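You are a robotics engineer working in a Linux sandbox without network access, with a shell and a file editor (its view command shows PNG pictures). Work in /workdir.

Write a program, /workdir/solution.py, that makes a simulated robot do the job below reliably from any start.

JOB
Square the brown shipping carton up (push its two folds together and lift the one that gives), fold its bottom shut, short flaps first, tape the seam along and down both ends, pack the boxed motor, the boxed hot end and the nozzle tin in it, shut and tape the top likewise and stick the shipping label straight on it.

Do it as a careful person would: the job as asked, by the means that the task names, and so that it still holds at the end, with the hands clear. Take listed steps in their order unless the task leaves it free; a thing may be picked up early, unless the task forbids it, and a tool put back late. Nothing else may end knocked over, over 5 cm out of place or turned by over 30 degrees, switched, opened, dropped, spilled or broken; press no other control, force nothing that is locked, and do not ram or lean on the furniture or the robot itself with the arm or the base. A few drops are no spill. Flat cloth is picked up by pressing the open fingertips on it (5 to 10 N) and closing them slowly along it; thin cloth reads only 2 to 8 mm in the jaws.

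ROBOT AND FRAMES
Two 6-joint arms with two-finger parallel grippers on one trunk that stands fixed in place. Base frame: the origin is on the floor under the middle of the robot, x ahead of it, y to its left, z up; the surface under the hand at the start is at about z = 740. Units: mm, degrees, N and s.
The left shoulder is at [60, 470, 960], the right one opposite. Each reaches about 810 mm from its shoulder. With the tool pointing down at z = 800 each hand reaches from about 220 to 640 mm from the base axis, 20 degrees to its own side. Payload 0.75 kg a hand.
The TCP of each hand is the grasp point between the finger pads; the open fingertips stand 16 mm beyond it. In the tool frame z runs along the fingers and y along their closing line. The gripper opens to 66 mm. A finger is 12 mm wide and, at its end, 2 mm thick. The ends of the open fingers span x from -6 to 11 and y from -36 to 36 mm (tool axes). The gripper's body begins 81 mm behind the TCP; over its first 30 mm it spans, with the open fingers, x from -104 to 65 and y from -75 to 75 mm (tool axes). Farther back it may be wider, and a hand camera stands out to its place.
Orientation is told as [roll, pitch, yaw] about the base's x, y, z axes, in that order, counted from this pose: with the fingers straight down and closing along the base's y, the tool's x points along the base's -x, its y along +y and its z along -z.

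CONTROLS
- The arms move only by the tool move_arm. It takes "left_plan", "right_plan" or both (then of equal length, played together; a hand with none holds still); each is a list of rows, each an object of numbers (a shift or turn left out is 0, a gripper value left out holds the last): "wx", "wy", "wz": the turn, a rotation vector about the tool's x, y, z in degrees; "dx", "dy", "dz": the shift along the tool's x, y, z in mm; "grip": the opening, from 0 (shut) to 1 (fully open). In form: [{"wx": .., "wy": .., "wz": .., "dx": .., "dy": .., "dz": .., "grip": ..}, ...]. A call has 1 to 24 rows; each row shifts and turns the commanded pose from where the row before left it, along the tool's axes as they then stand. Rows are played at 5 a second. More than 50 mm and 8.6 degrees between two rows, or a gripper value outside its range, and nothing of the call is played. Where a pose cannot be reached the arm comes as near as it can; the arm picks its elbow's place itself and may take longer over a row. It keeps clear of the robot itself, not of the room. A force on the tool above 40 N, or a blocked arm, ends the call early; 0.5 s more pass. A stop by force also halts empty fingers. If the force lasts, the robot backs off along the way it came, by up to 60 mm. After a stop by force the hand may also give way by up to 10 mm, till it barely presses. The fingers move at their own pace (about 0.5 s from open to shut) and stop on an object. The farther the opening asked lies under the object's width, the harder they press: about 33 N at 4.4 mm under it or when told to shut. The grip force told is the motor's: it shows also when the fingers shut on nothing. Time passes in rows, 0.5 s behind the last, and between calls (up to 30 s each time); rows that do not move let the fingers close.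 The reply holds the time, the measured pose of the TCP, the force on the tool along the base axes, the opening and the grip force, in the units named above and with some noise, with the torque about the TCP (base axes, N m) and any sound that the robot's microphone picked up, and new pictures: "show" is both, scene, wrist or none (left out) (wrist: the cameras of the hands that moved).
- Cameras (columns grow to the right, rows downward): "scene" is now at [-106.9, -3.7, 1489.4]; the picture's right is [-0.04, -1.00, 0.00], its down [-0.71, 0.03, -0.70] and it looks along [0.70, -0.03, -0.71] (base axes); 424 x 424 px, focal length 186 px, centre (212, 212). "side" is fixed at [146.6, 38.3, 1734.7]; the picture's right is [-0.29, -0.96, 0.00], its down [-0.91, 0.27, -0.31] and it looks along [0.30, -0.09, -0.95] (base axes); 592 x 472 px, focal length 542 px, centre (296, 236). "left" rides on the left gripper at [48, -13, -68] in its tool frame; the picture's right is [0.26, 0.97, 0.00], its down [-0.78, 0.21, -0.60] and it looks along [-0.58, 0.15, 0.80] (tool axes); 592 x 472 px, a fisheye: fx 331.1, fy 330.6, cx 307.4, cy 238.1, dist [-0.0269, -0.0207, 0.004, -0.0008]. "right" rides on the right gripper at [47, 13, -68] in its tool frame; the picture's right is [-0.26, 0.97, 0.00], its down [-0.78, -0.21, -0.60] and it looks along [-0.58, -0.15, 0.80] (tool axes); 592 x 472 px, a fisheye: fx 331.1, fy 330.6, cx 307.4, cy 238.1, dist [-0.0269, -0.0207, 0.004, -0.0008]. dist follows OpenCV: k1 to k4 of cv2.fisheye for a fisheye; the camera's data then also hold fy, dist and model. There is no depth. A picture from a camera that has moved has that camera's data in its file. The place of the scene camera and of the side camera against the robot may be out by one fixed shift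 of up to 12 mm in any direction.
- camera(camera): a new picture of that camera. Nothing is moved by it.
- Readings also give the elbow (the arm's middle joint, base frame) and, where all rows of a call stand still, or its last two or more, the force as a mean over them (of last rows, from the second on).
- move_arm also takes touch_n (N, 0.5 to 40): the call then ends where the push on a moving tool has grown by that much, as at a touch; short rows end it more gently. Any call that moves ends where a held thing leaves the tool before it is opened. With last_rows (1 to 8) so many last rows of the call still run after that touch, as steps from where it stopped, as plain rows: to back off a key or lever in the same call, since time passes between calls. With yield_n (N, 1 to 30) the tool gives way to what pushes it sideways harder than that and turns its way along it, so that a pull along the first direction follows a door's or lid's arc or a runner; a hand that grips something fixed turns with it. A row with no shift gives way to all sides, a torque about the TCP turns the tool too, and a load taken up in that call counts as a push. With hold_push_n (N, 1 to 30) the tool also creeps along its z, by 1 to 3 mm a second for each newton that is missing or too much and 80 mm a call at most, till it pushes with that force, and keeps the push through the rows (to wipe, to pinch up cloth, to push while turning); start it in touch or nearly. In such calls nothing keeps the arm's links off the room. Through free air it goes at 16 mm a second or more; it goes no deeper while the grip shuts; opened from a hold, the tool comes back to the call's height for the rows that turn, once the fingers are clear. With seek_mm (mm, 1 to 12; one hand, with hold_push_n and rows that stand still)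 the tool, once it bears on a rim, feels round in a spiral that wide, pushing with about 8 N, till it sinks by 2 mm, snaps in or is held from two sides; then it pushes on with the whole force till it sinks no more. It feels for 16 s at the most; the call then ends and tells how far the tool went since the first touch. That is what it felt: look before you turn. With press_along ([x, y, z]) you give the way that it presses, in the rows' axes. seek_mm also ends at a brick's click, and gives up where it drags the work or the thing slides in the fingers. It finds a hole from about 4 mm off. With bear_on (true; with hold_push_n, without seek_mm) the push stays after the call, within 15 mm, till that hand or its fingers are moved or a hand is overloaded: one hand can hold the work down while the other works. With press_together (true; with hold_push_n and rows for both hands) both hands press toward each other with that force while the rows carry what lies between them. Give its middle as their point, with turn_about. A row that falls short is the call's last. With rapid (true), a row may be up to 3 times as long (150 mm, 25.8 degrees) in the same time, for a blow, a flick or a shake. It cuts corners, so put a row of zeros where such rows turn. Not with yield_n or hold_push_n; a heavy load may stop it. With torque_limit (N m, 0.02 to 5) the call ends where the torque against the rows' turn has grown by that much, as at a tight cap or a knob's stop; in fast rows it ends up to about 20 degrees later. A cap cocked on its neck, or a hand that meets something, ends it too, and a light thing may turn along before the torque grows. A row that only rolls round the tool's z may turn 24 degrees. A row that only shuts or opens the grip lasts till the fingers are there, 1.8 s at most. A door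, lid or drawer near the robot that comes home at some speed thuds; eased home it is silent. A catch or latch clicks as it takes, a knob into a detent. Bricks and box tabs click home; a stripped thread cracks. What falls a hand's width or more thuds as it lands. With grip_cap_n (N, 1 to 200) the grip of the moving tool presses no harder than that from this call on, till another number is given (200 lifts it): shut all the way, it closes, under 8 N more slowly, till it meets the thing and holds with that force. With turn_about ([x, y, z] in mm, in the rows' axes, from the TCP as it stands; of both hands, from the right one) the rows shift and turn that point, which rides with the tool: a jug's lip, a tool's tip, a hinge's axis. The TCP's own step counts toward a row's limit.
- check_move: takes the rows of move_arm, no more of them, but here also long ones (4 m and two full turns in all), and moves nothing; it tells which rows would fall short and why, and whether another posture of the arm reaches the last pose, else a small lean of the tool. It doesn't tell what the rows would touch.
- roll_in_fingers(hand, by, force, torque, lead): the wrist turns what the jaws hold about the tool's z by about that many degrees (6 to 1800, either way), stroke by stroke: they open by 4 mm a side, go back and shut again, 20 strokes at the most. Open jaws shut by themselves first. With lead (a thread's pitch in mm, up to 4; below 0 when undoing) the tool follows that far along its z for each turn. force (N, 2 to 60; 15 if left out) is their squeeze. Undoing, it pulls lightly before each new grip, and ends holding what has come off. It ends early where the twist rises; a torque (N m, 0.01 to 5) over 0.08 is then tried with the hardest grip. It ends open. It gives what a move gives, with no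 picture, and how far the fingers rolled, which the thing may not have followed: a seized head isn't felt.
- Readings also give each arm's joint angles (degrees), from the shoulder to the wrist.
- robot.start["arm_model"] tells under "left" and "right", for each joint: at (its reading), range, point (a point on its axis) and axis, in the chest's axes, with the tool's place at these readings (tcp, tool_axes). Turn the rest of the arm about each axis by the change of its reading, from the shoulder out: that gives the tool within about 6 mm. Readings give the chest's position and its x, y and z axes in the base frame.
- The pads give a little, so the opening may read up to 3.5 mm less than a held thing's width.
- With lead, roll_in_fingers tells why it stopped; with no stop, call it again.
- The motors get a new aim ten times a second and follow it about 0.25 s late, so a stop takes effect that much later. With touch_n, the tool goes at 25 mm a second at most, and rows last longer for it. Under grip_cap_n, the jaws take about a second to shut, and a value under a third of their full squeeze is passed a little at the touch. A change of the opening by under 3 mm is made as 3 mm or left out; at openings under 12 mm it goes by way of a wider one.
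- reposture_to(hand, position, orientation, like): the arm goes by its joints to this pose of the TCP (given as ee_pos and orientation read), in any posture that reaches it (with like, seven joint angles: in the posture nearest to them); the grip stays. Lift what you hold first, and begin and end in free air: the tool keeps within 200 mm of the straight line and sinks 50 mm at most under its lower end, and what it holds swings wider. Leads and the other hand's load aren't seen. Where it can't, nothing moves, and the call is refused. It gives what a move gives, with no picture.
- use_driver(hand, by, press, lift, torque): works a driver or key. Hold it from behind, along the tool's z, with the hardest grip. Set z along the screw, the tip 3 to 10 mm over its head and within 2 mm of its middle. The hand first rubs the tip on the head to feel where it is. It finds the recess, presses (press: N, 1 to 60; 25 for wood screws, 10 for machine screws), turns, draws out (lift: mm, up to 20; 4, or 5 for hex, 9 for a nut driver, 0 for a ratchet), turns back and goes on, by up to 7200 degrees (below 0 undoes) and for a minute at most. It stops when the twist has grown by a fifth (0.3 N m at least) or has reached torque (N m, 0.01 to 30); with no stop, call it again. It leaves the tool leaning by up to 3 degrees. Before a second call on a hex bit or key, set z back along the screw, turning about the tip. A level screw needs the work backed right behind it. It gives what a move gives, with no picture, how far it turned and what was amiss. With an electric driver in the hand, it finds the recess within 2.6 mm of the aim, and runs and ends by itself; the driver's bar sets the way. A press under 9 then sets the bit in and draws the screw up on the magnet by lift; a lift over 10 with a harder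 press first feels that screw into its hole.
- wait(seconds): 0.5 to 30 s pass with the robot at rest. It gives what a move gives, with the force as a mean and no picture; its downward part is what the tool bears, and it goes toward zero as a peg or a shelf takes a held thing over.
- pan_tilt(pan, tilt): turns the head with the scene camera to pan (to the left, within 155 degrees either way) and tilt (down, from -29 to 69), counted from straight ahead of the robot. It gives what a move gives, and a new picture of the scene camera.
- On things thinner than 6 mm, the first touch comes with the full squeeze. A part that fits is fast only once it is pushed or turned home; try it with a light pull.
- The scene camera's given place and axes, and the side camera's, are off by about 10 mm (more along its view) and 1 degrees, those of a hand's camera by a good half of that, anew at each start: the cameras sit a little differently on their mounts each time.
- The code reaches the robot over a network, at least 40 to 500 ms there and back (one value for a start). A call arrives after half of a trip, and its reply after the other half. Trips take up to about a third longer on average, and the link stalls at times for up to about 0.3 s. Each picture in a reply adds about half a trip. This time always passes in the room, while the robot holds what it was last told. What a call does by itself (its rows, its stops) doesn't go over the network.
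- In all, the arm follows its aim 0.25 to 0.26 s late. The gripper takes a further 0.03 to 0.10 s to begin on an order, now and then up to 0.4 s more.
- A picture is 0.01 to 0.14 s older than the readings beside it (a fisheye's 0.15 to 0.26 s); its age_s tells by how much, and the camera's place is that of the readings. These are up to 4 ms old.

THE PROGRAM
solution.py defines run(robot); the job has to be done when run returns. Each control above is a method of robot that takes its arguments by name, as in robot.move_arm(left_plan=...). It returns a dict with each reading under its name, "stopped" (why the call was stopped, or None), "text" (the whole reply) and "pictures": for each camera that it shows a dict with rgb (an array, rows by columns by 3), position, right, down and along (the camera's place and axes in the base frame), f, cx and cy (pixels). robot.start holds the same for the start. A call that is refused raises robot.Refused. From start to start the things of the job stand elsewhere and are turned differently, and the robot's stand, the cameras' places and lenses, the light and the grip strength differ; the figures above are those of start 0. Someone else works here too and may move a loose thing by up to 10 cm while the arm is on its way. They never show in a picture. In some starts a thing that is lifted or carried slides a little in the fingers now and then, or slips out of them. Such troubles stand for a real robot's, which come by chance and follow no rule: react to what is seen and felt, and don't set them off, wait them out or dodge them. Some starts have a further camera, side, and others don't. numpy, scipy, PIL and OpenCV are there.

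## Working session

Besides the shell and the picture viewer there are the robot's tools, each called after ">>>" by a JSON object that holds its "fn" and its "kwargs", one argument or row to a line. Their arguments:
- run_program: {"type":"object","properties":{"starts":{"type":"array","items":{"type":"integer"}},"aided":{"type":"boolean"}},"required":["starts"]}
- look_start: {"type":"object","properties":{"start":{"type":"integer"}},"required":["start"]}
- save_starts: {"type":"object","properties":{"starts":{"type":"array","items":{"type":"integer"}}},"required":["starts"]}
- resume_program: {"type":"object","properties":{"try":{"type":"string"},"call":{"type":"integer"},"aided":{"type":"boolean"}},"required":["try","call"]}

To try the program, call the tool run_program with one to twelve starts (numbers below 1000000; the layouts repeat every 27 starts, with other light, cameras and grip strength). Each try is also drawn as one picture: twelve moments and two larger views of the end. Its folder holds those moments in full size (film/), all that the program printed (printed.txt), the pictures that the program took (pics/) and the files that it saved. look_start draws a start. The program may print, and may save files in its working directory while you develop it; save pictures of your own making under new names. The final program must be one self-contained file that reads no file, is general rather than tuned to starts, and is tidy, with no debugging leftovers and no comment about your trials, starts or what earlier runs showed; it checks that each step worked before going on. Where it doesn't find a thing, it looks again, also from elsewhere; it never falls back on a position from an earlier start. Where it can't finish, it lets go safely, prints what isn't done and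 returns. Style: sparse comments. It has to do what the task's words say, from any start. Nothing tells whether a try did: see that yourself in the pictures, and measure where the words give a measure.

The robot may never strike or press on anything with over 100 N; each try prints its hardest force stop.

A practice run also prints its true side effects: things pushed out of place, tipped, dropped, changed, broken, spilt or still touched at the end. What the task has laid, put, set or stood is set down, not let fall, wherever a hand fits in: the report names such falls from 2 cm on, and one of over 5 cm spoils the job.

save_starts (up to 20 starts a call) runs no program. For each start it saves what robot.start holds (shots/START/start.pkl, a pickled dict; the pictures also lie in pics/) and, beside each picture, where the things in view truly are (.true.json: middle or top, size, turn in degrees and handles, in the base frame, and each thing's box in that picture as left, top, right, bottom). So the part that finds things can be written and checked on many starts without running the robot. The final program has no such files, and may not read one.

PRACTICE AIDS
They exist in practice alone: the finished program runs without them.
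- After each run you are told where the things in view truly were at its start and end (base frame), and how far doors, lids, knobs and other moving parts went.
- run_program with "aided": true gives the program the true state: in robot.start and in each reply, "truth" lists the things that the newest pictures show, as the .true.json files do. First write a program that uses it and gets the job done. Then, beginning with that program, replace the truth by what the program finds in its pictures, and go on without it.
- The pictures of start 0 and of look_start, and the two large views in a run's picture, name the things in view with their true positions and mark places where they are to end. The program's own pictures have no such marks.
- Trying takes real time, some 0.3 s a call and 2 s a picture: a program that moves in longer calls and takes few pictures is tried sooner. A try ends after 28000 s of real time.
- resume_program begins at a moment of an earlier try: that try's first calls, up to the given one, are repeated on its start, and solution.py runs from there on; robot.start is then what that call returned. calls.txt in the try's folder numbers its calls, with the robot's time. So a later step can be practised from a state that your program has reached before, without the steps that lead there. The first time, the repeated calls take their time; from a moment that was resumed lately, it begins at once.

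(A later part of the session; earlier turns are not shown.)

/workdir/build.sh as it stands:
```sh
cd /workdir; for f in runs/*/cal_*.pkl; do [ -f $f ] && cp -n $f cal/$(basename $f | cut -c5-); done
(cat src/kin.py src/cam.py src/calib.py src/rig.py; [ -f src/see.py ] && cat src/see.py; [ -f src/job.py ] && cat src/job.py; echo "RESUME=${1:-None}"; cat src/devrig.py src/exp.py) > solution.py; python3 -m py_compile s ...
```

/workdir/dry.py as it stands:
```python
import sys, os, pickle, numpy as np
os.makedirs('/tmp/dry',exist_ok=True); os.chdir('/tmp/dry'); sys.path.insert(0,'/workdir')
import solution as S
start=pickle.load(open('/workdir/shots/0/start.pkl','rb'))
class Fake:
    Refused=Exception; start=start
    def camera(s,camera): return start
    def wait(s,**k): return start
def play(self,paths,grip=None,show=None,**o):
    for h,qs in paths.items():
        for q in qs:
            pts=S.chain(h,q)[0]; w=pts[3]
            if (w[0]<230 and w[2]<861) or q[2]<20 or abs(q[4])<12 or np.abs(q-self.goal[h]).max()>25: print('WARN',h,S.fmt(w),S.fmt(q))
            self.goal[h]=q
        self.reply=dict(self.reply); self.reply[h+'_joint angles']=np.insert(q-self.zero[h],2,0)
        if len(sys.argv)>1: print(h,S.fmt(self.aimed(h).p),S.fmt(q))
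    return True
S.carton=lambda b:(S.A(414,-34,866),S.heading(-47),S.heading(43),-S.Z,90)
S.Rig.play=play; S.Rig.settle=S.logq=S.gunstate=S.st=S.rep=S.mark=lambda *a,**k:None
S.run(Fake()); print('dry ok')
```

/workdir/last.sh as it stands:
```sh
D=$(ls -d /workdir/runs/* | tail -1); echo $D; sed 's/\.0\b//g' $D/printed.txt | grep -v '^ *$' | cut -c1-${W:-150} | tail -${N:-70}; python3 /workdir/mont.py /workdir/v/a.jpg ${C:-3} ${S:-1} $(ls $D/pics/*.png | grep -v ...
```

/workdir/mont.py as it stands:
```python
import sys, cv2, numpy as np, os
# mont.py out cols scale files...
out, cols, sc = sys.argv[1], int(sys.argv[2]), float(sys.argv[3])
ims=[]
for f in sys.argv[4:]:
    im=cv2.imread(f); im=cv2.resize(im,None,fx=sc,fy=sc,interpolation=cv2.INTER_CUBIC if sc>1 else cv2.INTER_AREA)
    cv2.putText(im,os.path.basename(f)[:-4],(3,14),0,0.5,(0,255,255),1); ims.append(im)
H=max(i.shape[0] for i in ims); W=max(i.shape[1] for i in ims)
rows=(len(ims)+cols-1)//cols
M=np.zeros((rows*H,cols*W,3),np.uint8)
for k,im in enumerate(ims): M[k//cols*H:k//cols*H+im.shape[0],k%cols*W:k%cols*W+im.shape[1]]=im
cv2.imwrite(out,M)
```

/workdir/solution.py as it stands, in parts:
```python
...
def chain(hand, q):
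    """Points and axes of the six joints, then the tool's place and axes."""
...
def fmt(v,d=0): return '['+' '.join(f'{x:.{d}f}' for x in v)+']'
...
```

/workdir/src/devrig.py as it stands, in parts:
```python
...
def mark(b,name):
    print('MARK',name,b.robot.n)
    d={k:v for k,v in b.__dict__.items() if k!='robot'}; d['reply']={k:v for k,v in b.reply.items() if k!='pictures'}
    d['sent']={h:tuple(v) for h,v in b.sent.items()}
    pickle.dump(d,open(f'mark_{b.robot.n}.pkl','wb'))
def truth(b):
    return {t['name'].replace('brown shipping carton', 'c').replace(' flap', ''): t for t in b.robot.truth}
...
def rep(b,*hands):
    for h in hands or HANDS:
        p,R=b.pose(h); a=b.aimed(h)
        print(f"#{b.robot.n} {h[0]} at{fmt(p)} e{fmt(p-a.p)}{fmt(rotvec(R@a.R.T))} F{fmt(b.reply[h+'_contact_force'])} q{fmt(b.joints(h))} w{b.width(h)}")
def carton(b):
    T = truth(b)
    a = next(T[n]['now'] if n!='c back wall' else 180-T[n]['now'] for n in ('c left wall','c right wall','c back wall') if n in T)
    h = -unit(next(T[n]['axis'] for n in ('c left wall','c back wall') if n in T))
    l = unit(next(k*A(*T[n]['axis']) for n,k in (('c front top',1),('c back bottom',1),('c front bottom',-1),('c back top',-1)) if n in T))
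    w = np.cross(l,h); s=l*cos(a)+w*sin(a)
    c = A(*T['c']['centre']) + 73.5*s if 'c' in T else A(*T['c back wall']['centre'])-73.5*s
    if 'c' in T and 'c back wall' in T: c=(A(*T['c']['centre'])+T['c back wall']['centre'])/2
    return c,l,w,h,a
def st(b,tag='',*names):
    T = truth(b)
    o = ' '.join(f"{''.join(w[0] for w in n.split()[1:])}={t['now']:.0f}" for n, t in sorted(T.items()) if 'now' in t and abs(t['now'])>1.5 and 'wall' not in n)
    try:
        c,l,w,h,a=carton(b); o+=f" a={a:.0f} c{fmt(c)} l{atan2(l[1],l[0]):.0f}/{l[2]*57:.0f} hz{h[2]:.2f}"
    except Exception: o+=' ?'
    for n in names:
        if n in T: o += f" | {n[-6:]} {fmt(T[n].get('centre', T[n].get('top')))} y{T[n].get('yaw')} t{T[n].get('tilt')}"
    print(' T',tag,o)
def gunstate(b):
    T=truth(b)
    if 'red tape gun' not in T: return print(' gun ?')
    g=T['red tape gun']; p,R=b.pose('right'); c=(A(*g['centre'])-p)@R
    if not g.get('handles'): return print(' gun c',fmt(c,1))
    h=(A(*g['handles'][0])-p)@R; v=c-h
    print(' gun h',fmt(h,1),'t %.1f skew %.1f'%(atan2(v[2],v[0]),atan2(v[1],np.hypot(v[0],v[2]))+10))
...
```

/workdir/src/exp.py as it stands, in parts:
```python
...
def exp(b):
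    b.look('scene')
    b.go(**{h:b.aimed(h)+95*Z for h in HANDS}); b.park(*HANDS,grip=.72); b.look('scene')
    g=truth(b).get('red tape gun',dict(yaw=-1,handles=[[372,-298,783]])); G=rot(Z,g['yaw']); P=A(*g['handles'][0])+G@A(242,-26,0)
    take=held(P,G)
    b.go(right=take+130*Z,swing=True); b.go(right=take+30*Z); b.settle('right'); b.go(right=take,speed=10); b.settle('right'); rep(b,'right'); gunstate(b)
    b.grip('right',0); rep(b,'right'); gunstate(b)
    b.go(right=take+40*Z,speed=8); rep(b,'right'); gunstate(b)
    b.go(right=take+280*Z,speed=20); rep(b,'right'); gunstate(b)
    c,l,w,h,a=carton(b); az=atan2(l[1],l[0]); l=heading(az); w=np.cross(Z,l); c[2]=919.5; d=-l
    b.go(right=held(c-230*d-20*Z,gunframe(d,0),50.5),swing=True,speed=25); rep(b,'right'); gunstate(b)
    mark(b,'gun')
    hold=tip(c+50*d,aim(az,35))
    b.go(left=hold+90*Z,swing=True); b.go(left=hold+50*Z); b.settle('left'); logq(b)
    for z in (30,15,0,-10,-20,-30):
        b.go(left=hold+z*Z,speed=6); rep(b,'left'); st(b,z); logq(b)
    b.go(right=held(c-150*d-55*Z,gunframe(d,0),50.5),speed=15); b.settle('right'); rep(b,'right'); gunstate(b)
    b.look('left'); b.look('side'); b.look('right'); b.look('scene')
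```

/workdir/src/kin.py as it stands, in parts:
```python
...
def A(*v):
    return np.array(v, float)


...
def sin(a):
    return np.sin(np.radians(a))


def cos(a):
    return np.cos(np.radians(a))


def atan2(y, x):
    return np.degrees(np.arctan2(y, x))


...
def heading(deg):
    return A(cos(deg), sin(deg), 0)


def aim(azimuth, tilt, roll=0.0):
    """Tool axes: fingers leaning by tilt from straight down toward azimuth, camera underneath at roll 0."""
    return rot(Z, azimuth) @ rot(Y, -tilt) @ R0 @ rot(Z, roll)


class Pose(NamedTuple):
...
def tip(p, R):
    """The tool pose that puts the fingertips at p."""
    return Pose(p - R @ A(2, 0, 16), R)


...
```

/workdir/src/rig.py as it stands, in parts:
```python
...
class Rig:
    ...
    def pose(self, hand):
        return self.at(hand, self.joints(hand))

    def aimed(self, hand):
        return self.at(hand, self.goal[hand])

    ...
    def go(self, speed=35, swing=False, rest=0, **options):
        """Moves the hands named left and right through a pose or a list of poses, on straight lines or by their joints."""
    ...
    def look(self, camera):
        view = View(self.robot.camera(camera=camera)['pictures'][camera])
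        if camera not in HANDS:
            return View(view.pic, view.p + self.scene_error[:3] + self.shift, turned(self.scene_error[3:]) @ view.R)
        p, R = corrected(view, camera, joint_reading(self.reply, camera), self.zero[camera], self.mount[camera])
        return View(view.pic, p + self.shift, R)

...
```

>>> {"fn": "resume_program", "kwargs": {
  "try": "057_start0",
  "call": 160,
  "aided": true
}}

```text
start 0: the program crashed; ended at 421 s after 14 calls; force stops 0; side effects: ct gun is still touched; picture: runs/059_start0/film.png
truly, at the start (base frame, mm): brown shipping carton middle [442.0, 99.0, 742.0], turned -83.0 degrees; boxed motor middle [524.0, 314.0, 775.0], turned -95.0 degrees; brown shipping carton inside top [398.0, 94.0, 818.0], turned -83.0 degrees; boxed hot end middle [433.0, 330.0, 769.0], turned -104.0 degrees; nozzle tin middle [344.0, 342.0, 766.0], turned -100.0 degrees; shipping label middle [396.0, -428.0, 829.0], turned -93.0 degrees; brown shipping carton back bottom flap middle [373.0, -61.0, 751.0], turned to 0.0 degrees (shut 90.0, open 0.0); brown shipping carton back wall middle [461.0, -50.0, 751.0], turned to 178.0 degrees (shut 90.0, open 0.0); brown shipping carton front bottom flap middle [354.0, 88.0, 742.0], turned to 0.0 degrees (shut 90.0, open 0.0); brown shipping carton left bottom flap middle [354.0, 123.0, 748.0], turned to 0.0 degrees (shut 90.0, open 0.0); brown shipping carton back top flap middle [550.0, -38.0, 751.0], turned to 0.0 degrees (shut 90.0, open 0.0); red tape gun middle [466.0, -283.0, 783.0], turned -1.0 degrees; order board middle [435.0, 330.0, 747.0], turned -100.0 degrees; brown shipping carton left wall middle [438.0, 134.0, 748.0], turned to 2.0 degrees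 (shut 90.0, open 0.0); brown shipping carton front top flap middle [531.0, 110.0, 742.0], turned to 0.0 degrees (shut 90.0, open 0.0); brown shipping carton left top flap middle [522.0, 145.0, 748.0], turned to 0.0 degrees (shut 90.0, open 0.0)
truly, at the end (base frame, mm): brown shipping carton middle [352.0, -82.0, 866.0], turned -49.0 degrees; boxed motor middle [524.0, 314.0, 775.0], turned -95.0 degrees; brown shipping carton inside top [410.0, -32.0, 911.0], turned -49.0 degrees; boxed hot end middle [433.0, 330.0, 769.0], turned -104.0 degrees; nozzle tin middle [344.0, 342.0, 766.0], turned -100.0 degrees; shipping label middle [396.0, -428.0, 829.0], turned -93.0 degrees; red tape gun middle [473.0, -293.0, 1050.0], turned -3.0 degrees; brown shipping carton right bottom flap middle [461.0, -89.0, 914.0], turned to 88.9 degrees (shut 90.0, open 0.0); brown shipping carton right wall middle [485.0, -119.0, 866.0], turned to 87.4 degrees (shut 90.0, open 0.0); brown shipping carton front bottom flap middle [375.0, -62.0, 940.0], turned to 53.3 degrees (shut 90.0, open 0.0); label feeder middle [422.0, -429.0, 791.0], turned -93.0 degrees; packing tool board middle [464.0, -364.0, 747.0], turned -93.0 degrees; brown shipping carton back bottom flap middle [449.0, -7.0, 940.0], turned to 53.3 degrees (shut 90.0, open 0.0); brown shipping carton right top flap middle [485.0, -119.0, 782.0], turned to 0.7 degrees (shut 90.0, open 0.0); order board middle [435.0, 330.0, 747.0], turned -100.0 degrees; brown shipping carton front top flap middle [353.0, -82.0, 778.0], turned to 2.0 degrees (shut 90.0, open 0.0)
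truly, parts that move: brown shipping carton back bottom flap turns from 90 (shut) to 0 (open) degrees: 0 at the start, 0 to 90.3 on the way, 53.3 at the end; brown shipping carton back wall turns from 90 (shut) to 0 (open) degrees: 178 at the start, 91.4 to 178 on the way, 92.6 at the end; brown shipping carton front bottom flap turns from 90 (shut) to 0 (open) degrees: 0 at the start, 0 to 90.3 on the way, 53.3 at the end; brown shipping carton left bottom flap turns from 90 (shut) to 0 (open) degrees: 0 at the start, 0 to 90 on the way, 89.9 at the end; brown shipping carton back top flap turns from 90 (shut) to 0 (open) degrees: 0 at the start, 0 to 0 on the way, 0 at the end; brown shipping carton left wall turns from 90 (shut) to 0 (open) degrees: 2 at the start, 2 to 88.6 on the way, 87.4 at the end; brown shipping carton front top flap turns from 90 (shut) to 0 (open) degrees: 0 at the start, 0 to 3.7 on the way, 2 at the end; brown shipping carton left top flap turns from 90 (shut) to 0 (open) degrees: 0 at the start, -0.7 to 0 on the way, -0.7 at the end
#171 r at[428 -300 774] e[-0 -1 -1][-0 -0 0] F[-4 -2 5] q[36 25 134 -119 28 -28] w47.8
 gun h [-34.9 -1.2 -44.4] t 42.1 skew 0.4
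#172 r at[428 -297 773] e[0 2 -1][-0 -0 1] F[-5 -0 2] q[37 25 133 -120 28 -28] w22.0
 gun h [-34.9 4.8 -44.9] t 42.2 skew -0.1
#173 r at[424 -302 805] e[-4 -3 -9][-1 1 1] F[4 3 -13] q[36 18 134 -104 25 -46] w21.8
 gun h [-27.7 3.8 -48.8] t 49.8 skew 0.9
#174 r at[430 -304 1046] e[2 -5 -8][-1 1 -0] F[2 1 -10] q[36 -11 113 -33 49 -127] w21.8
 gun h [-25.4 3.2 -46.5] t 49.5 skew 0.6
MARK end 174
Traceback (most recent call last):
  File "solution.py", line 530, in run
    try: exp(b)
         ~~~^^^
  File "solution.py", line 546, in exp
    c,l,w,h,a=carton(b); az=atan2(l[1],l[0]); l=heading(az); w=np.cross(Z,l); c[2]=919.5; d=-l
              ~~~~~~^^^
  File "solution.py", line 502, in carton
    h = -unit(next(T[n]['axis'] for n in ('c left wall','c back wall') if n in T))
              ~~~~^^^^^^^^^^^^^^^^^^^^^^^^^^^^^^^^^^^^^^^^^^^^^^^^^^^^^^^^^^^^^^^
StopIteration
```

```bash
cd /workdir && python3 - <<'E'
import json,glob
seen={}
for f in sorted(glob.glob('shots/*/pics/*.true.json'))+sorted(glob.glob('runs/05*/pics/*.true.json')):
    j=json.load(open(f))
    for x in j if isinstance(j,list) else j['things']:
        if 'carton' in x['name'] and x['name'] not in seen: seen[x['name']]=1; print(f[6:9],{k:v for k,v in x.items() if k not in('box','foot_top_z')})
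E
```

```text
0/p {'name': 'brown shipping carton', 'centre': [442.0, 99.0, 742.0], 'size': [220.0, 101.0, 4.0], 'yaw': -83.0, 'tilt': 0}
0/p {'name': 'brown shipping carton inside', 'top': [398.0, 94.0, 818.0], 'size': [208.0, 138.0], 'yaw': -83.0}
0/p {'name': 'brown shipping carton back bottom flap', 'centre': [373.0, -61.0, 751.0], 'handles': [[348.0, -100.0, 751.0]], 'moves': 'turns', 'axis': [0.13, -0.99, 0.0], 'pivot': [411.0, -56.0, 751.0], 'now': 0.0, 'shut_open': [90.0, 0.0]}
0/p {'name': 'brown shipping carton back wall', 'centre': [461.0, -50.0, 751.0], 'moves': 'turns', 'axis': [-0.99, -0.13, 0.0], 'pivot': [475.0, -159.0, 749.0], 'now': 178.0, 'shut_open': [90.0, 0.0]}
0/p {'name': 'brown shipping carton front bottom flap', 'centre': [354.0, 88.0, 742.0], 'handles': [[320.0, 120.0, 742.0]], 'moves': 'turns', 'axis': [-0.13, 0.99, 0.0], 'pivot': [392.0, 93.0, 742.0], 'now': 0.0, 'shut_open': [90.0, 0.0]}
0/p {'name': 'brown shipping carton left bottom flap', 'centre': [354.0, 123.0, 748.0], 'handles': [[327.0, 96.0, 749.0]], 'moves': 'turns', 'axis': [0.13, -0.99, 0.03], 'pivot': [392.0, 128.0, 748.0], 'now': 0.0, 'shut_open': [90.0, 0.0]}
0/p {'name': 'brown shipping carton back top flap', 'centre': [550.0, -38.0, 751.0], 'handles': [[579.0, -34.0, 751.0]], 'moves': 'turns', 'axis': [-0.13, 0.99, 0.0], 'pivot': [512.0, -43.0, 751.0], 'now': 0.0, 'shut_open': [90.0, 0.0]}
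0/p {'name': 'brown shipping carton left wall', 'centre': [438.0, 134.0, 748.0], 'moves': 'turns', 'axis': [-0.99, -0.13, 0.0], 'pivot': [448.0, 60.0, 749.0], 'now': 2.0, 'shut_open': [90.0, 0.0]}
0/p {'name': 'brown shipping carton front top flap', 'centre': [531.0, 110.0, 742.0], 'handles': [[560.0, 114.0, 742.0]], 'moves': 'turns', 'axis': [0.13, -0.99, 0.0], 'pivot': [493.0, 106.0, 742.0], 'now': 0.0, 'shut_open': [90.0, 0.0]}
0/p {'name': 'brown shipping carton left top flap', 'centre': [522.0, 145.0, 748.0], 'handles': [[552.0, 149.0, 748.0]], 'moves': 'turns', 'axis': [-0.13, 0.99, -0.03], 'pivot': [484.0, 140.0, 748.0], 'now': 0.0, 'shut_open': [90.0, 0.0]}
```

```bash
cd /workdir && python3 - <<'E'
s=open('src/devrig.py').read()
i=s.index('def carton(b):'); j=s.index('def st(b')
s=s[:i]+'''def carton(b):
    T = truth(b)
    known=[T[n]['now'] if n!='c back wall' else 180-T[n]['now'] for n in ('c left wall','c right wall','c back wall') if n in T]
    a=known[0] if known else 88
    P,Q,U,V=[],[],[],[]
    l,h,w=np.eye(3); s=l*cos(a)+w*sin(a); m=l*sin(a)-w*cos(a)
    for n,p,ax,e in (('front',-75*s-1.75*w,l,50.5),('back',75*s+1.75*w,-l,50.5),('left',-110*l-1.75*m,-s,47),('right',110*l+1.75*m,s,47)):
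        t=T.get('c' if n=='front' else f'c {n} wall')
        if t: P.append(p); Q.append(t['centre'])
        if t and n in('left','back'): U.append(-h); V.append(t['axis'])
        for end,k in (('top',1),('bottom',-1)):
            t=T.get(f'c {n} {end}')
            if t: P.append(p+k*e*h); Q.append(t['pivot']); U.append(k*ax); V.append(t['axis'])
    if 'c inside' in T: P.append(-75*s+74.5*w-44.5*h); Q.append(T['c inside']['top'])
    P,Q=np.array(P),np.array(Q)
    R=Rot.align_vectors(np.vstack([Q-Q.mean(0),100*np.array(V)]),np.vstack([P-P.mean(0),100*np.array(U)]))[0].as_matrix()
    return Q.mean(0)-R@P.mean(0),R[:,0],R[:,2],R[:,1],a
'''+s[j:]
open('src/devrig.py','w').write(s)
s=open('src/exp.py').read()
i=s.index("    b.go(**{h:b.aimed(h)+95"); j=s.index("    c,l,w,h,a=carton(b)")
open('src/exp_gun.py','w').write(s)
open('src/exp.py','w').write(s[:i]+"    st(b)\n"+s[j:])
E
sh build.sh "('059_start0',174)"; python3 dry.py
```

```text
dry ok
```

>>> {"fn": "resume_program", "kwargs": {
  "try": "059_start0",
  "call": 174,
  "aided": true
}}

```text
start 0: the program ran to its end; ended at 446 s after 21 calls; force stops 0; side effects: ct gun is still touched; carton back bottom is still touched; carton front bottom is still touched; picture: runs/060_start0/film.png
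truly, at the start (base frame, mm): brown shipping carton middle [442.0, 99.0, 742.0], turned -83.0 degrees; boxed motor middle [524.0, 314.0, 775.0], turned -95.0 degrees; brown shipping carton inside top [398.0, 94.0, 818.0], turned -83.0 degrees; boxed hot end middle [433.0, 330.0, 769.0], turned -104.0 degrees; nozzle tin middle [344.0, 342.0, 766.0], turned -100.0 degrees; shipping label middle [396.0, -428.0, 829.0], turned -93.0 degrees; brown shipping carton back bottom flap middle [373.0, -61.0, 751.0], turned to 0.0 degrees (shut 90.0, open 0.0); brown shipping carton back wall middle [461.0, -50.0, 751.0], turned to 178.0 degrees (shut 90.0, open 0.0); brown shipping carton front bottom flap middle [354.0, 88.0, 742.0], turned to 0.0 degrees (shut 90.0, open 0.0); brown shipping carton left bottom flap middle [354.0, 123.0, 748.0], turned to 0.0 degrees (shut 90.0, open 0.0); brown shipping carton back top flap middle [550.0, -38.0, 751.0], turned to 0.0 degrees (shut 90.0, open 0.0); red tape gun middle [466.0, -283.0, 783.0], turned -1.0 degrees; order board middle [435.0, 330.0, 747.0], turned -100.0 degrees; brown shipping carton left wall middle [438.0, 134.0, 748.0], turned to 2.0 degrees (shut 90.0, open 0.0); brown shipping carton front top flap middle [531.0, 110.0, 742.0], turned to 0.0 degrees (shut 90.0, open 0.0); brown shipping carton left top flap middle [522.0, 145.0, 748.0], turned to 0.0 degrees (shut 90.0, open 0.0)
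truly, at the end (base frame, mm): brown shipping carton middle [354.0, -86.0, 866.0], turned -49.0 degrees; boxed motor middle [524.0, 314.0, 775.0], turned -95.0 degrees; brown shipping carton inside top [413.0, -36.0, 911.0], turned -49.0 degrees; boxed hot end middle [433.0, 330.0, 769.0], turned -104.0 degrees; nozzle tin middle [344.0, 342.0, 766.0], turned -100.0 degrees; shipping label middle [396.0, -428.0, 829.0], turned -93.0 degrees; brown shipping carton left bottom flap middle [366.0, 16.0, 913.0], turned to 90.0 degrees (shut 90.0, open 0.0); brown shipping carton front bottom flap middle [383.0, -61.0, 917.0], turned to 90.3 degrees (shut 90.0, open 0.0); brown shipping carton back bottom flap middle [446.0, -16.0, 917.0], turned to 90.3 degrees (shut 90.0, open 0.0); red tape gun middle [540.0, -184.0, 1007.0], turned 59.0 degrees; brown shipping carton left wall middle [342.0, 46.0, 866.0], turned to 87.4 degrees (shut 90.0, open 0.0); brown shipping carton back wall middle [475.0, 9.0, 866.0], turned to 92.6 degrees (shut 90.0, open 0.0); brown shipping carton right bottom flap middle [464.0, -94.0, 913.0], turned to 90.0 degrees (shut 90.0, open 0.0); brown shipping carton left top flap middle [342.0, 47.0, 782.0], turned to -0.7 degrees (shut 90.0, open 0.0); brown shipping carton right wall middle [488.0, -124.0, 866.0], turned to 87.4 degrees (shut 90.0, open 0.0); brown shipping carton front top flap middle [355.0, -85.0, 778.0], turned to 1.9 degrees (shut 90.0, open 0.0)
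truly, parts that move: brown shipping carton back bottom flap turns from 90 (shut) to 0 (open) degrees: 0 at the start, 0 to 90.3 on the way, 90.3 at the end; brown shipping carton back wall turns from 90 (shut) to 0 (open) degrees: 178 at the start, 91.4 to 178 on the way, 92.6 at the end; brown shipping carton front bottom flap turns from 90 (shut) to 0 (open) degrees: 0 at the start, 0 to 90.3 on the way, 90.3 at the end; brown shipping carton left bottom flap turns from 90 (shut) to 0 (open) degrees: 0 at the start, 0 to 90 on the way, 90 at the end; brown shipping carton back top flap turns from 90 (shut) to 0 (open) degrees: 0 at the start, 0 to 0 on the way, 0 at the end; brown shipping carton left wall turns from 90 (shut) to 0 (open) degrees: 2 at the start, 2 to 88.6 on the way, 87.4 at the end; brown shipping carton front top flap turns from 90 (shut) to 0 (open) degrees: 0 at the start, 0 to 3.7 on the way, 1.9 at the end; brown shipping carton left top flap turns from 90 (shut) to 0 (open) degrees: 0 at the start, -0.7 to 0 on the way, -0.7 at the end
 T  bb=53 fb=53 ft=2 lb=90 rb=89 a=87 c[412 -34 866] l-49/-0 hz-1.00
#177 r at[583 -224 1085] e[-3 -2 1][1 1 -0] F[-13 -4 -9] q[21 20 65 16 58 -24] w21.8
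 gun h [-22.3 -4.8 -44.7] t 50.8 skew -0.1
MARK gun 177
#183 l at[376 8 968] e[2 -1 4][-0 -0 0] F[0 -2 6] q[57 20 87 -8 38 14] w48.1
 T 30 bb=60 fb=59 ft=2 lb=90 rb=89 a=87 c[412 -34 866] l-49/-0 hz-1.00
#184 l at[378 7 954] e[4 -2 5][-1 -1 0] F[-0 -0 8] q[57 21 88 -9 36 14] w47.8
 T 15 bb=72 fb=71 ft=2 lb=90 rb=89 a=87 c[412 -34 866] l-49/-0 hz-1.00
#185 l at[379 6 942] e[4 -3 8][-1 -1 0] F[0 -1 11] q[57 22 90 -10 33 15] w47.6
 T 0 bb=83 fb=83 ft=2 lb=90 rb=90 a=87 c[412 -34 866] l-49/-0 hz-1.00
#186 l at[379 6 936] e[5 -3 12][-1 -1 0] F[-1 2 15] q[57 22 90 -10 32 15] w47.6
 T -10 bb=90 fb=90 ft=2 lb=90 rb=90 a=87 c[412 -34 866] l-49/-0 hz-1.00
#187 l at[380 4 936] e[6 -5 22][-2 -2 0] F[-2 1 20] q[57 22 91 -10 30 16] w47.6
 T -20 bb=90 fb=90 ft=2 lb=90 rb=90 a=87 c[413 -36 866] l-49/-0 hz-1.00
#188 l at[382 2 935] e[7 -7 31][-3 -3 -0] F[-5 5 25] q[57 22 91 -11 28 16] w47.6
 T -30 bb=90 fb=90 ft=2 lb=90 rb=90 a=87 c[415 -39 866] l-49/-0 hz-1.00
#191 r at[534 -162 1051] e[0 0 1][0 -0 0] F[-5 -3 -8] q[31 16 79 9 46 -14] w21.8
 gun h [-23.6 -3.9 -44.8] t 51.2 skew -0.4
MARK end 195
```

```bash
cd /workdir; N=0 C=2 P=4 sh last.sh; cat > t16.py <<'E'
from solution import *
import sys
L=pickle.load(open(sys.argv[1],'rb'))
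for h in sys.argv[2:]:
  for e in L:
    qc,q,F,T=e[h]; pts,ax,p,R=chain(h,q)
    tau=(ax*np.cross((p-pts)/1000,F)).sum(1)+ax@T
    print(fmt(q-qc,2),fmt(tau,2))
E
python3 t16.py runs/060_start0/log.pkl left
```

```text
/workdir/runs/060_start0
[0.28 0.93 -0.39 -1.37 0.81 1.52] [0.29 0.43 -2.10 0.00 -1.29 0.02]
[0.18 -0.52 -0.46 -1.21 0.58 1.64] [0.68 -3.19 -2.72 0.10 -0.79 0.05]
[0.08 -0.43 -0.65 -1.35 0.36 1.76] [0.27 -4.10 -2.83 -0.03 -0.62 0.03]
[0.08 -0.66 -0.89 -1.52 0.50 1.82] [0.26 -5.80 -4.25 -0.06 -1.12 0.03]
[0.08 -1.00 -0.97 -1.43 0.50 1.76] [-0.33 -7.92 -4.75 -0.19 -0.91 0.06]
[0.08 -1.79 -1.18 -1.60 0.28 1.55] [0.28 -11.08 -7.20 -0.26 -1.76 0.05]
[0.08 -2.53 -1.43 -1.92 0.14 1.61] [0.43 -13.87 -7.75 -0.31 -1.62 0.01]
```

View /workdir/v/a.jpg

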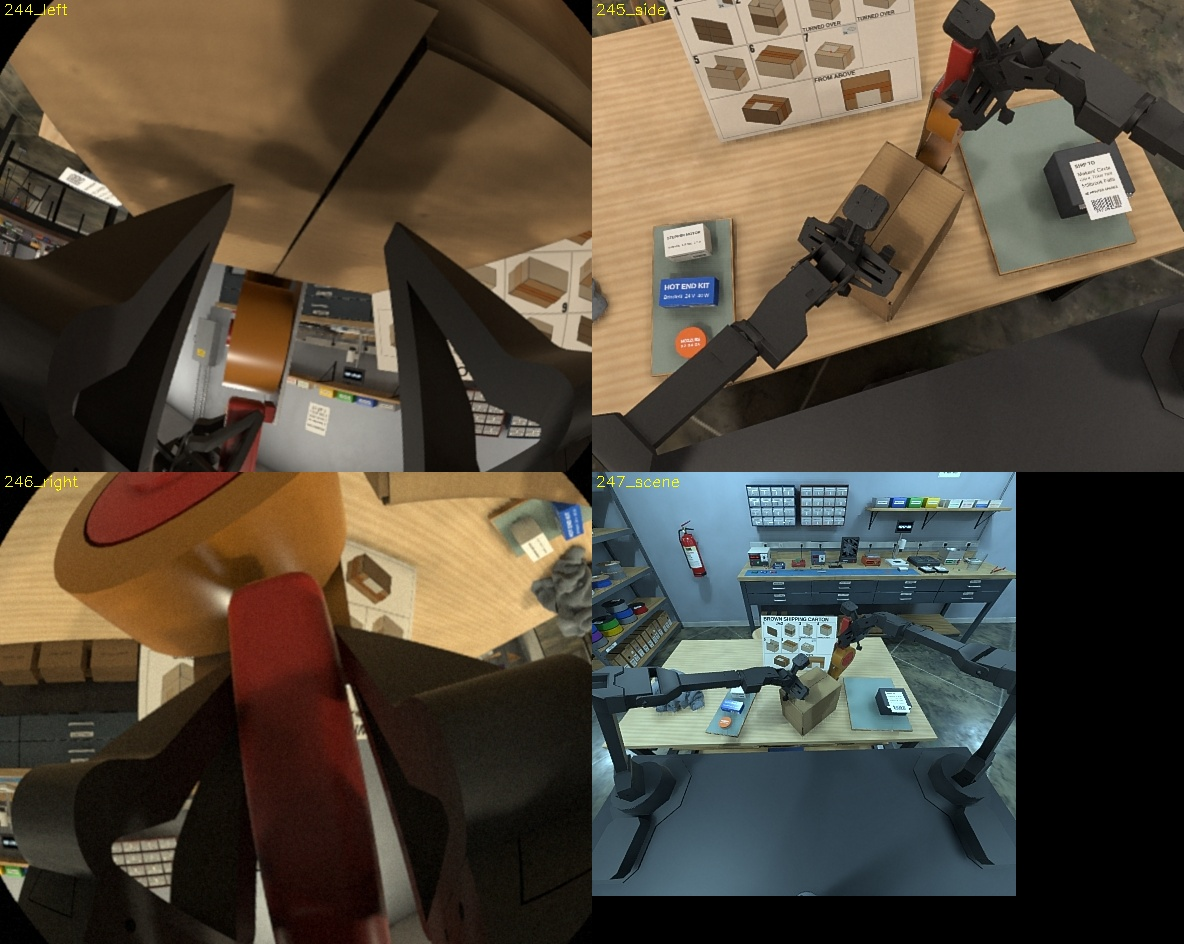

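```bash
cd /workdir && cat > src/job.py <<'E'


GT,GX,DEEP=42,48,12
def held(P,G,t=GT):
    R=G@aim(0,t,180); return Pose(P-G@A(242-GX,-26,0)+DEEP*R[:,2],R)
def gunframe(d,n):
    gx=-Z*cos(n)+d*sin(n); gy=-Z*sin(n)-d*cos(n); return np.column_stack([gx,gy,np.cross(gx,gy)])
E
cat > src/exp.py <<'E'
def exp(b):
    b.go(left=b.aimed('left')+8*Z); b.look('scene')
    c,l,w,h,a=carton(b); az=atan2(l[1],l[0]); l=heading(az); w=np.cross(Z,l); c[2]=919.5; d=-l
    def g(s,z,n): return held(c+s*d+z*Z+4*w,gunframe(d,n),51)
    def to(*a,pic=0):
        b.go(right=[g(*x) for x in a],speed=6); rep(b,'right'); gunstate(b); st(b,a[-1])
        if pic: b.look('side')
    to((-132,-55,0)); to((-124,-55,0)); to((-116,-55,0)); to((-108,-55,0),pic=1)
    mark(b,'wall')
    to((-108,-25,0)); to((-108,0,0),pic=1)
    to((-108,12,-3),(-90,8,-5),pic=1)
    to((-50,3,-15),pic=1); b.look('left'); b.look('scene')
E
sh build.sh "('060_start0',195)"; python3 dry.py
```

```text
dry ok
```

>>> {"fn": "resume_program", "kwargs": {
  "try": "060_start0",
  "call": 195,
  "aided": true
}}

```text
start 0: the program ran to its end; ended at 460 s after 16 calls; force stops 0; side effects: ct gun is still touched; carton back bottom is still touched; carton front bottom is still touched; picture: runs/061_start0/film.png
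truly, at the start (base frame, mm): brown shipping carton middle [442.0, 99.0, 742.0], turned -83.0 degrees; boxed motor middle [524.0, 314.0, 775.0], turned -95.0 degrees; brown shipping carton inside top [398.0, 94.0, 818.0], turned -83.0 degrees; boxed hot end middle [433.0, 330.0, 769.0], turned -104.0 degrees; nozzle tin middle [344.0, 342.0, 766.0], turned -100.0 degrees; shipping label middle [396.0, -428.0, 829.0], turned -93.0 degrees; brown shipping carton back bottom flap middle [373.0, -61.0, 751.0], turned to 0.0 degrees (shut 90.0, open 0.0); brown shipping carton back wall middle [461.0, -50.0, 751.0], turned to 178.0 degrees (shut 90.0, open 0.0); brown shipping carton front bottom flap middle [354.0, 88.0, 742.0], turned to 0.0 degrees (shut 90.0, open 0.0); brown shipping carton left bottom flap middle [354.0, 123.0, 748.0], turned to 0.0 degrees (shut 90.0, open 0.0); brown shipping carton back top flap middle [550.0, -38.0, 751.0], turned to 0.0 degrees (shut 90.0, open 0.0); red tape gun middle [466.0, -283.0, 783.0], turned -1.0 degrees; order board middle [435.0, 330.0, 747.0], turned -100.0 degrees; brown shipping carton left wall middle [438.0, 134.0, 748.0], turned to 2.0 degrees (shut 90.0, open 0.0); brown shipping carton front top flap middle [531.0, 110.0, 742.0], turned to 0.0 degrees (shut 90.0, open 0.0); brown shipping carton left top flap middle [522.0, 145.0, 748.0], turned to 0.0 degrees (shut 90.0, open 0.0)
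truly, at the end (base frame, mm): brown shipping carton middle [354.0, -85.0, 866.0], turned -49.0 degrees; boxed motor middle [524.0, 314.0, 775.0], turned -95.0 degrees; brown shipping carton inside top [412.0, -35.0, 911.0], turned -49.0 degrees; boxed hot end middle [433.0, 330.0, 769.0], turned -104.0 degrees; nozzle tin middle [344.0, 342.0, 766.0], turned -100.0 degrees; shipping label middle [396.0, -428.0, 829.0], turned -93.0 degrees; brown shipping carton left bottom flap middle [365.0, 17.0, 913.0], turned to 90.0 degrees (shut 90.0, open 0.0); brown shipping carton front bottom flap middle [383.0, -61.0, 917.0], turned to 90.1 degrees (shut 90.0, open 0.0); brown shipping carton back bottom flap middle [445.0, -15.0, 917.0], turned to 90.3 degrees (shut 90.0, open 0.0); red tape gun middle [453.0, -85.0, 1080.0], turned -55.0 degrees; brown shipping carton left wall middle [341.0, 47.0, 866.0], turned to 87.4 degrees (shut 90.0, open 0.0); brown shipping carton back wall middle [474.0, 10.0, 866.0], turned to 92.6 degrees (shut 90.0, open 0.0); brown shipping carton right bottom flap middle [463.0, -93.0, 913.0], turned to 90.0 degrees (shut 90.0, open 0.0); brown shipping carton left top flap middle [341.0, 47.0, 782.0], turned to -0.7 degrees (shut 90.0, open 0.0); brown shipping carton right wall middle [487.0, -123.0, 866.0], turned to 87.4 degrees (shut 90.0, open 0.0); brown shipping carton front top flap middle [355.0, -85.0, 778.0], turned to 1.8 degrees (shut 90.0, open 0.0)
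truly, parts that move: brown shipping carton back bottom flap turns from 90 (shut) to 0 (open) degrees: 0 at the start, 0 to 90.3 on the way, 90.3 at the end; brown shipping carton back wall turns from 90 (shut) to 0 (open) degrees: 178 at the start, 92.6 to 178 on the way, 92.6 at the end; brown shipping carton front bottom flap turns from 90 (shut) to 0 (open) degrees: 0 at the start, 0 to 90.3 on the way, 90.1 at the end; brown shipping carton left bottom flap turns from 90 (shut) to 0 (open) degrees: 0 at the start, 0 to 90 on the way, 90 at the end; brown shipping carton back top flap turns from 90 (shut) to 0 (open) degrees: 0 at the start, 0 to 0.5 on the way, 0.5 at the end; brown shipping carton left wall turns from 90 (shut) to 0 (open) degrees: 2 at the start, 2 to 87.4 on the way, 87.4 at the end; brown shipping carton front top flap turns from 90 (shut) to 0 (open) degrees: 0 at the start, 0 to 2 on the way, 1.8 at the end; brown shipping carton left top flap turns from 90 (shut) to 0 (open) degrees: 0 at the start, -0.7 to 0 on the way, -0.7 at the end
#198 r at[525 -152 1053] e[-1 -1 4][0 -0 -0] F[-8 -5 -7] q[33 16 78 7 47 -11] w21.8
 gun h [-22.4 -5.0 -45.0] t 48.4 skew 0.1
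 T (-132, -55, 0) bb=90 fb=90 ft=2 lb=90 rb=90 a=87 c[414 -38 867] l-49/0 hz-1.00
#199 r at[522 -149 1051] e[2 -4 2][-0 -0 -0] F[10 5 -1] q[33 16 78 6 47 -10] w21.8
 gun h [-22.8 -4.9 -45.3] t 48.2 skew -0.1
 T (-124, -55, 0) bb=90 fb=90 ft=2 lb=90 rb=90 a=87 c[414 -38 866] l-49/-0 hz-1.00
#200 r at[521 -147 1049] e[5 -8 -1][-1 -1 -0] F[13 5 -3] q[34 16 79 5 47 -9] w21.8
 gun h [-23.6 -5.5 -45.6] t 48.0 skew 0.0
 T (-116, -55, 0) bb=90 fb=90 ft=2 lb=90 rb=90 a=87 c[414 -38 866] l-49/-0 hz-1.00
#201 r at[519 -145 1049] e[8 -12 -0][-1 -1 0] F[15 5 -2] q[34 16 79 3 46 -8] w21.8
 gun h [-23.0 -5.5 -45.9] t 48.3 skew 0.4
 T (-108, -55, 0) bb=90 fb=90 ft=2 lb=90 rb=90 a=87 c[414 -38 866] l-49/-0 hz-1.00
MARK wall 202
#203 r at[519 -145 1077] e[8 -12 -2][-1 -1 0] F[3 -1 -10] q[35 15 74 3 52 -8] w21.8
 gun h [-24.0 -5.3 -46.1] t 48.0 skew 0.1
 T (-108, -25, 0) bb=90 fb=90 ft=2 lb=90 rb=90 a=87 c[414 -38 866] l-49/-0 hz-1.00
#204 r at[516 -142 1110] e[5 -9 6][-1 -1 -0] F[-9 -7 -10] q[35 15 68 2 57 -6] w21.8
 gun h [-23.7 -4.8 -45.1] t 48.3 skew -0.3
 T (-108, 0, 0) bb=90 fb=90 ft=2 lb=90 rb=90 a=87 c[414 -38 866] l-49/-0 hz-1.00
#206 r at[488 -107 1120] e[-0 -1 6][1 -1 -0] F[7 5 1] q[42 15 66 -6 59 1] w21.8
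 gun h [-24.0 -4.7 -43.8] t 48.0 skew 0.1
 T (-90, 8, -5) bb=90 fb=90 ft=2 lb=90 rb=90 a=87 c[414 -38 866] l-49/-0 hz-1.00
#208 r at[441 -53 1117] e[-0 -2 10][1 -1 -0] F[-7 -11 -8] q[55 18 64 -24 62 13] w21.8
 gun h [-25.0 -5.3 -43.3] t 48.4 skew 0.2
 T (-50, 3, -15) bb=90 fb=90 ft=2 lb=90 rb=90 a=87 c[414 -38 866] l-49/-0 hz-1.00
MARK end 211
```

```bash
cd /workdir && N=0 C=3 P=6 sh last.sh
```

```text
/workdir/runs/061_start0
```

View /workdir/v/a.jpg

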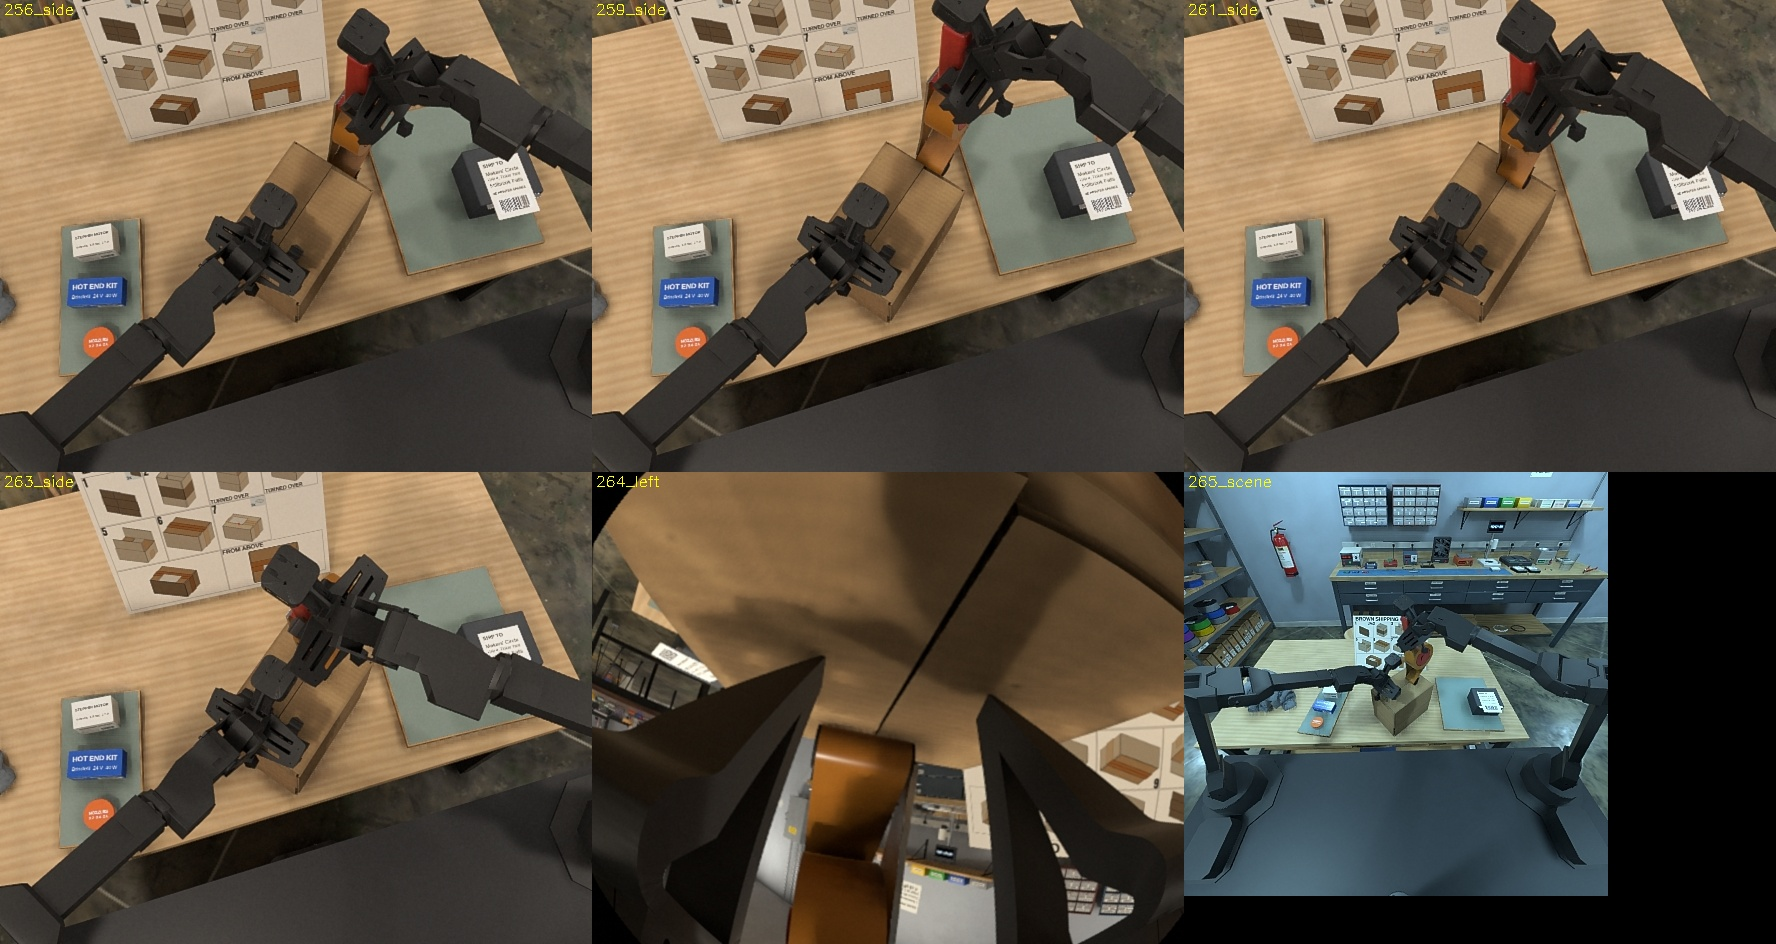

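```bash
cd /workdir && cat > src/exp.py <<'E'
def exp(b):
    c,l,w,h,a=carton(b); az=atan2(l[1],l[0]); l=heading(az); w=np.cross(Z,l); c[2]=919.5; d=-l
    def g(s,z,n): return held(c+s*d+z*Z+4*w,gunframe(d,n),49)
    def to(*a,pic=0):
        b.go(right=[g(*x) for x in a],speed=8); rep(b,'right'); gunstate(b); st(b,a[-1])
        if pic: b.look('side')
    to((-50,-5,-15))
    side=tip(c+58*w,aim(az-55,55))
    b.go(left=[b.pose('left')+30*Z,side+30*Z],grip=.3); st(b); b.look('left'); b.go(left=side-15*Z,speed=10); b.look('scene'); rep(b,'left')
    to((30,-5,-30))
    to((110,0,-50),pic=1)
    mark(b,'edge')
    to((128,0,-50),(122,-20,-50))
    to((112,-60,-50),pic=1)
    b.look('left'); b.look('scene')
E
sh build.sh "('061_start0',211)"; python3 dry.py
```

```text
Traceback (most recent call last):
  File "/workdir/dry.py", line 20, in <module>
    S.run(Fake()); print('dry ok')
    ~~~~~^^^^^^^^
  File "/workdir/solution.py", line 545, in run
    try: exp(b)
         ~~~^^^
  File "/workdir/solution.py", line 557, in exp
    to((110,0,-50),pic=1)
    ~~^^^^^^^^^^^^^^^^^^^
  File "/workdir/solution.py", line 551, in to
    b.go(right=[g(*x) for x in a],speed=8); rep(b,'right'); gunstate(b); st(b,a[-1])
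    ~~~~^^^^^^^^^^^^^^^^^^^^^^^^^^^^^^^^^^
  File "/workdir/solution.py", line 373, in go
    marks = [chain(h, leg(t))[2:] for t in np.linspace(0, 1, 5)]
                      ~~~^^^
  File "/workdir/solution.py", line 394, in <lambda>
    return lambda t: reach(Pose(p + (pose.p - p) * t, R @ turned(w * t))) if t else q0
                     ~~~~~^^^^^^^^^^^^^^^^^^^^^^^^^^^^^^^^^^^^^^^^^^^^^^^
  File "/workdir/solution.py", line 386, in reach
    raise Trouble(f'the {hand} hand cannot reach {target.p.round()}')
solution.Trouble: the right hand cannot reach [ 285.  121. 1066.]
```

```bash
cd /workdir && python3 - <<'E'
s=open('src/exp.py').read()
i=s.index("    to((30,-5,-30))")
s=s[:i]+'''    to((30,-5,-15))
    to((100,0,-15),pic=1)
    b.look('left'); b.look('scene')
'''
open('src/exp.py','w').write(s)
E
sh build.sh "('061_start0',211)"; python3 dry.py
```

```text
dry ok
```

>>> {"fn": "resume_program", "kwargs": {
  "try": "061_start0",
  "call": 211,
  "aided": true
}}

```text
start 0: the program ran to its end; ended at 471 s after 10 calls; force stops 0; side effects: ct gun is still touched; carton back bottom is still touched; picture: runs/062_start0/film.png
truly, at the start (base frame, mm): brown shipping carton middle [442.0, 99.0, 742.0], turned -83.0 degrees; boxed motor middle [524.0, 314.0, 775.0], turned -95.0 degrees; brown shipping carton inside top [398.0, 94.0, 818.0], turned -83.0 degrees; boxed hot end middle [433.0, 330.0, 769.0], turned -104.0 degrees; nozzle tin middle [344.0, 342.0, 766.0], turned -100.0 degrees; shipping label middle [396.0, -428.0, 829.0], turned -93.0 degrees; brown shipping carton back bottom flap middle [373.0, -61.0, 751.0], turned to 0.0 degrees (shut 90.0, open 0.0); brown shipping carton back wall middle [461.0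, -50.0, 751.0], turned to 178.0 degrees (shut 90.0, open 0.0); brown shipping carton front bottom flap middle [354.0, 88.0, 742.0], turned to 0.0 degrees (shut 90.0, open 0.0); brown shipping carton left bottom flap middle [354.0, 123.0, 748.0], turned to 0.0 degrees (shut 90.0, open 0.0); brown shipping carton back top flap middle [550.0, -38.0, 751.0], turned to 0.0 degrees (shut 90.0, open 0.0); red tape gun middle [466.0, -283.0, 783.0], turned -1.0 degrees; order board middle [435.0, 330.0, 747.0], turned -100.0 degrees; brown shipping carton left wall middle [438.0, 134.0, 748.0], turned to 2.0 degrees (shut 90.0, open 0.0); brown shipping carton front top flap middle [531.0, 110.0, 742.0], turned to 0.0 degrees (shut 90.0, open 0.0); brown shipping carton left top flap middle [522.0, 145.0, 748.0], turned to 0.0 degrees (shut 90.0, open 0.0)
truly, at the end (base frame, mm): brown shipping carton middle [353.0, -86.0, 866.0], turned -49.0 degrees; boxed motor middle [524.0, 314.0, 775.0], turned -95.0 degrees; brown shipping carton inside top [411.0, -36.0, 911.0], turned -49.0 degrees; boxed hot end middle [433.0, 330.0, 769.0], turned -104.0 degrees; nozzle tin middle [344.0, 342.0, 766.0], turned -100.0 degrees; shipping label middle [396.0, -428.0, 829.0], turned -93.0 degrees; brown shipping carton back bottom flap middle [445.0, -16.0, 917.0], turned to 90.3 degrees (shut 90.0, open 0.0); brown shipping carton back wall middle [474.0, 9.0, 866.0], turned to 92.6 degrees (shut 90.0, open 0.0); red tape gun middle [358.0, 32.0, 1080.0], turned -52.0 degrees; brown shipping carton right bottom flap middle [463.0, -93.0, 913.0], turned to 90.0 degrees (shut 90.0, open 0.0); brown shipping carton left bottom flap middle [364.0, 17.0, 913.0], turned to 90.0 degrees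 (shut 90.0, open 0.0); brown shipping carton front bottom flap middle [382.0, -61.0, 917.0], turned to 90.3 degrees (shut 90.0, open 0.0); brown shipping carton right wall middle [487.0, -123.0, 866.0], turned to 87.4 degrees (shut 90.0, open 0.0); brown shipping carton left wall middle [341.0, 47.0, 866.0], turned to 87.4 degrees (shut 90.0, open 0.0); brown shipping carton back top flap middle [474.0, 9.0, 778.0], turned to 0.2 degrees (shut 90.0, open 0.0); brown shipping carton left top flap middle [340.0, 47.0, 782.0], turned to -0.7 degrees (shut 90.0, open 0.0)
truly, parts that move: brown shipping carton back bottom flap turns from 90 (shut) to 0 (open) degrees: 0 at the start, 0 to 90.3 on the way, 90.3 at the end; brown shipping carton back wall turns from 90 (shut) to 0 (open) degrees: 178 at the start, 92.6 to 178 on the way, 92.6 at the end; brown shipping carton front bottom flap turns from 90 (shut) to 0 (open) degrees: 0 at the start, 0 to 90.3 on the way, 90.3 at the end; brown shipping carton left bottom flap turns from 90 (shut) to 0 (open) degrees: 0 at the start, 0 to 90 on the way, 90 at the end; brown shipping carton back top flap turns from 90 (shut) to 0 (open) degrees: 0 at the start, -1 to 0.2 on the way, 0.2 at the end; brown shipping carton left wall turns from 90 (shut) to 0 (open) degrees: 2 at the start, 2 to 87.4 on the way, 87.4 at the end; brown shipping carton front top flap turns from 90 (shut) to 0 (open) degrees: 0 at the start, 0 to 1.9 on the way, 1.8 at the end; brown shipping carton left top flap turns from 90 (shut) to 0 (open) degrees: 0 at the start, -0.7 to 0 on the way, -0.7 at the end
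#212 r at[439 -51 1118] e[-1 -0 18][1 -2 1] F[7 10 8] q[55 16 68 -25 58 14] w22.0
 gun h [-25.7 -5.7 -42.4] t 47.1 skew -0.2
 T (-50, -5, -15) bb=90 fb=90 ft=2 lb=90 rb=90 a=87 c[414 -38 866] l-49/-0 hz-1.00
 T  bb=90 fb=90 lb=90 rb=90 a=87 c[412 -39 866] l-49/-0 hz-1.00
#216 l at[465 8 935] e[4 -4 20][-3 -1 1] F[2 -1 13] q[34 43 65 63 63 -97] w20.0
#217 r at[390 7 1118] e[2 -3 18][1 -2 0] F[-4 -12 -5] q[64 22 59 -30 65 22] w21.8
 gun h [-27.7 -4.9 -41.0] t 46.4 skew -0.0
 T (30, -5, -15) bb=90 fb=90 lb=90 rb=90 a=87 c[413 -39 866] l-49/0 hz-1.00
#218 r at[343 62 1117] e[0 -1 12][1 -1 -0] F[-4 -16 -9] q[72 32 42 -33 75 26] w21.8
 gun h [-28.9 -4.8 -40.3] t 46.4 skew -0.1
 T (100, 0, -15) bb=90 fb=90 lb=90 rb=90 a=87 c[414 -38 866] l-49/0 hz-1.00
MARK end 221
```

```bash
cd /workdir && N=0 C=3 P=5 sh last.sh
```

```text
/workdir/runs/062_start0
```

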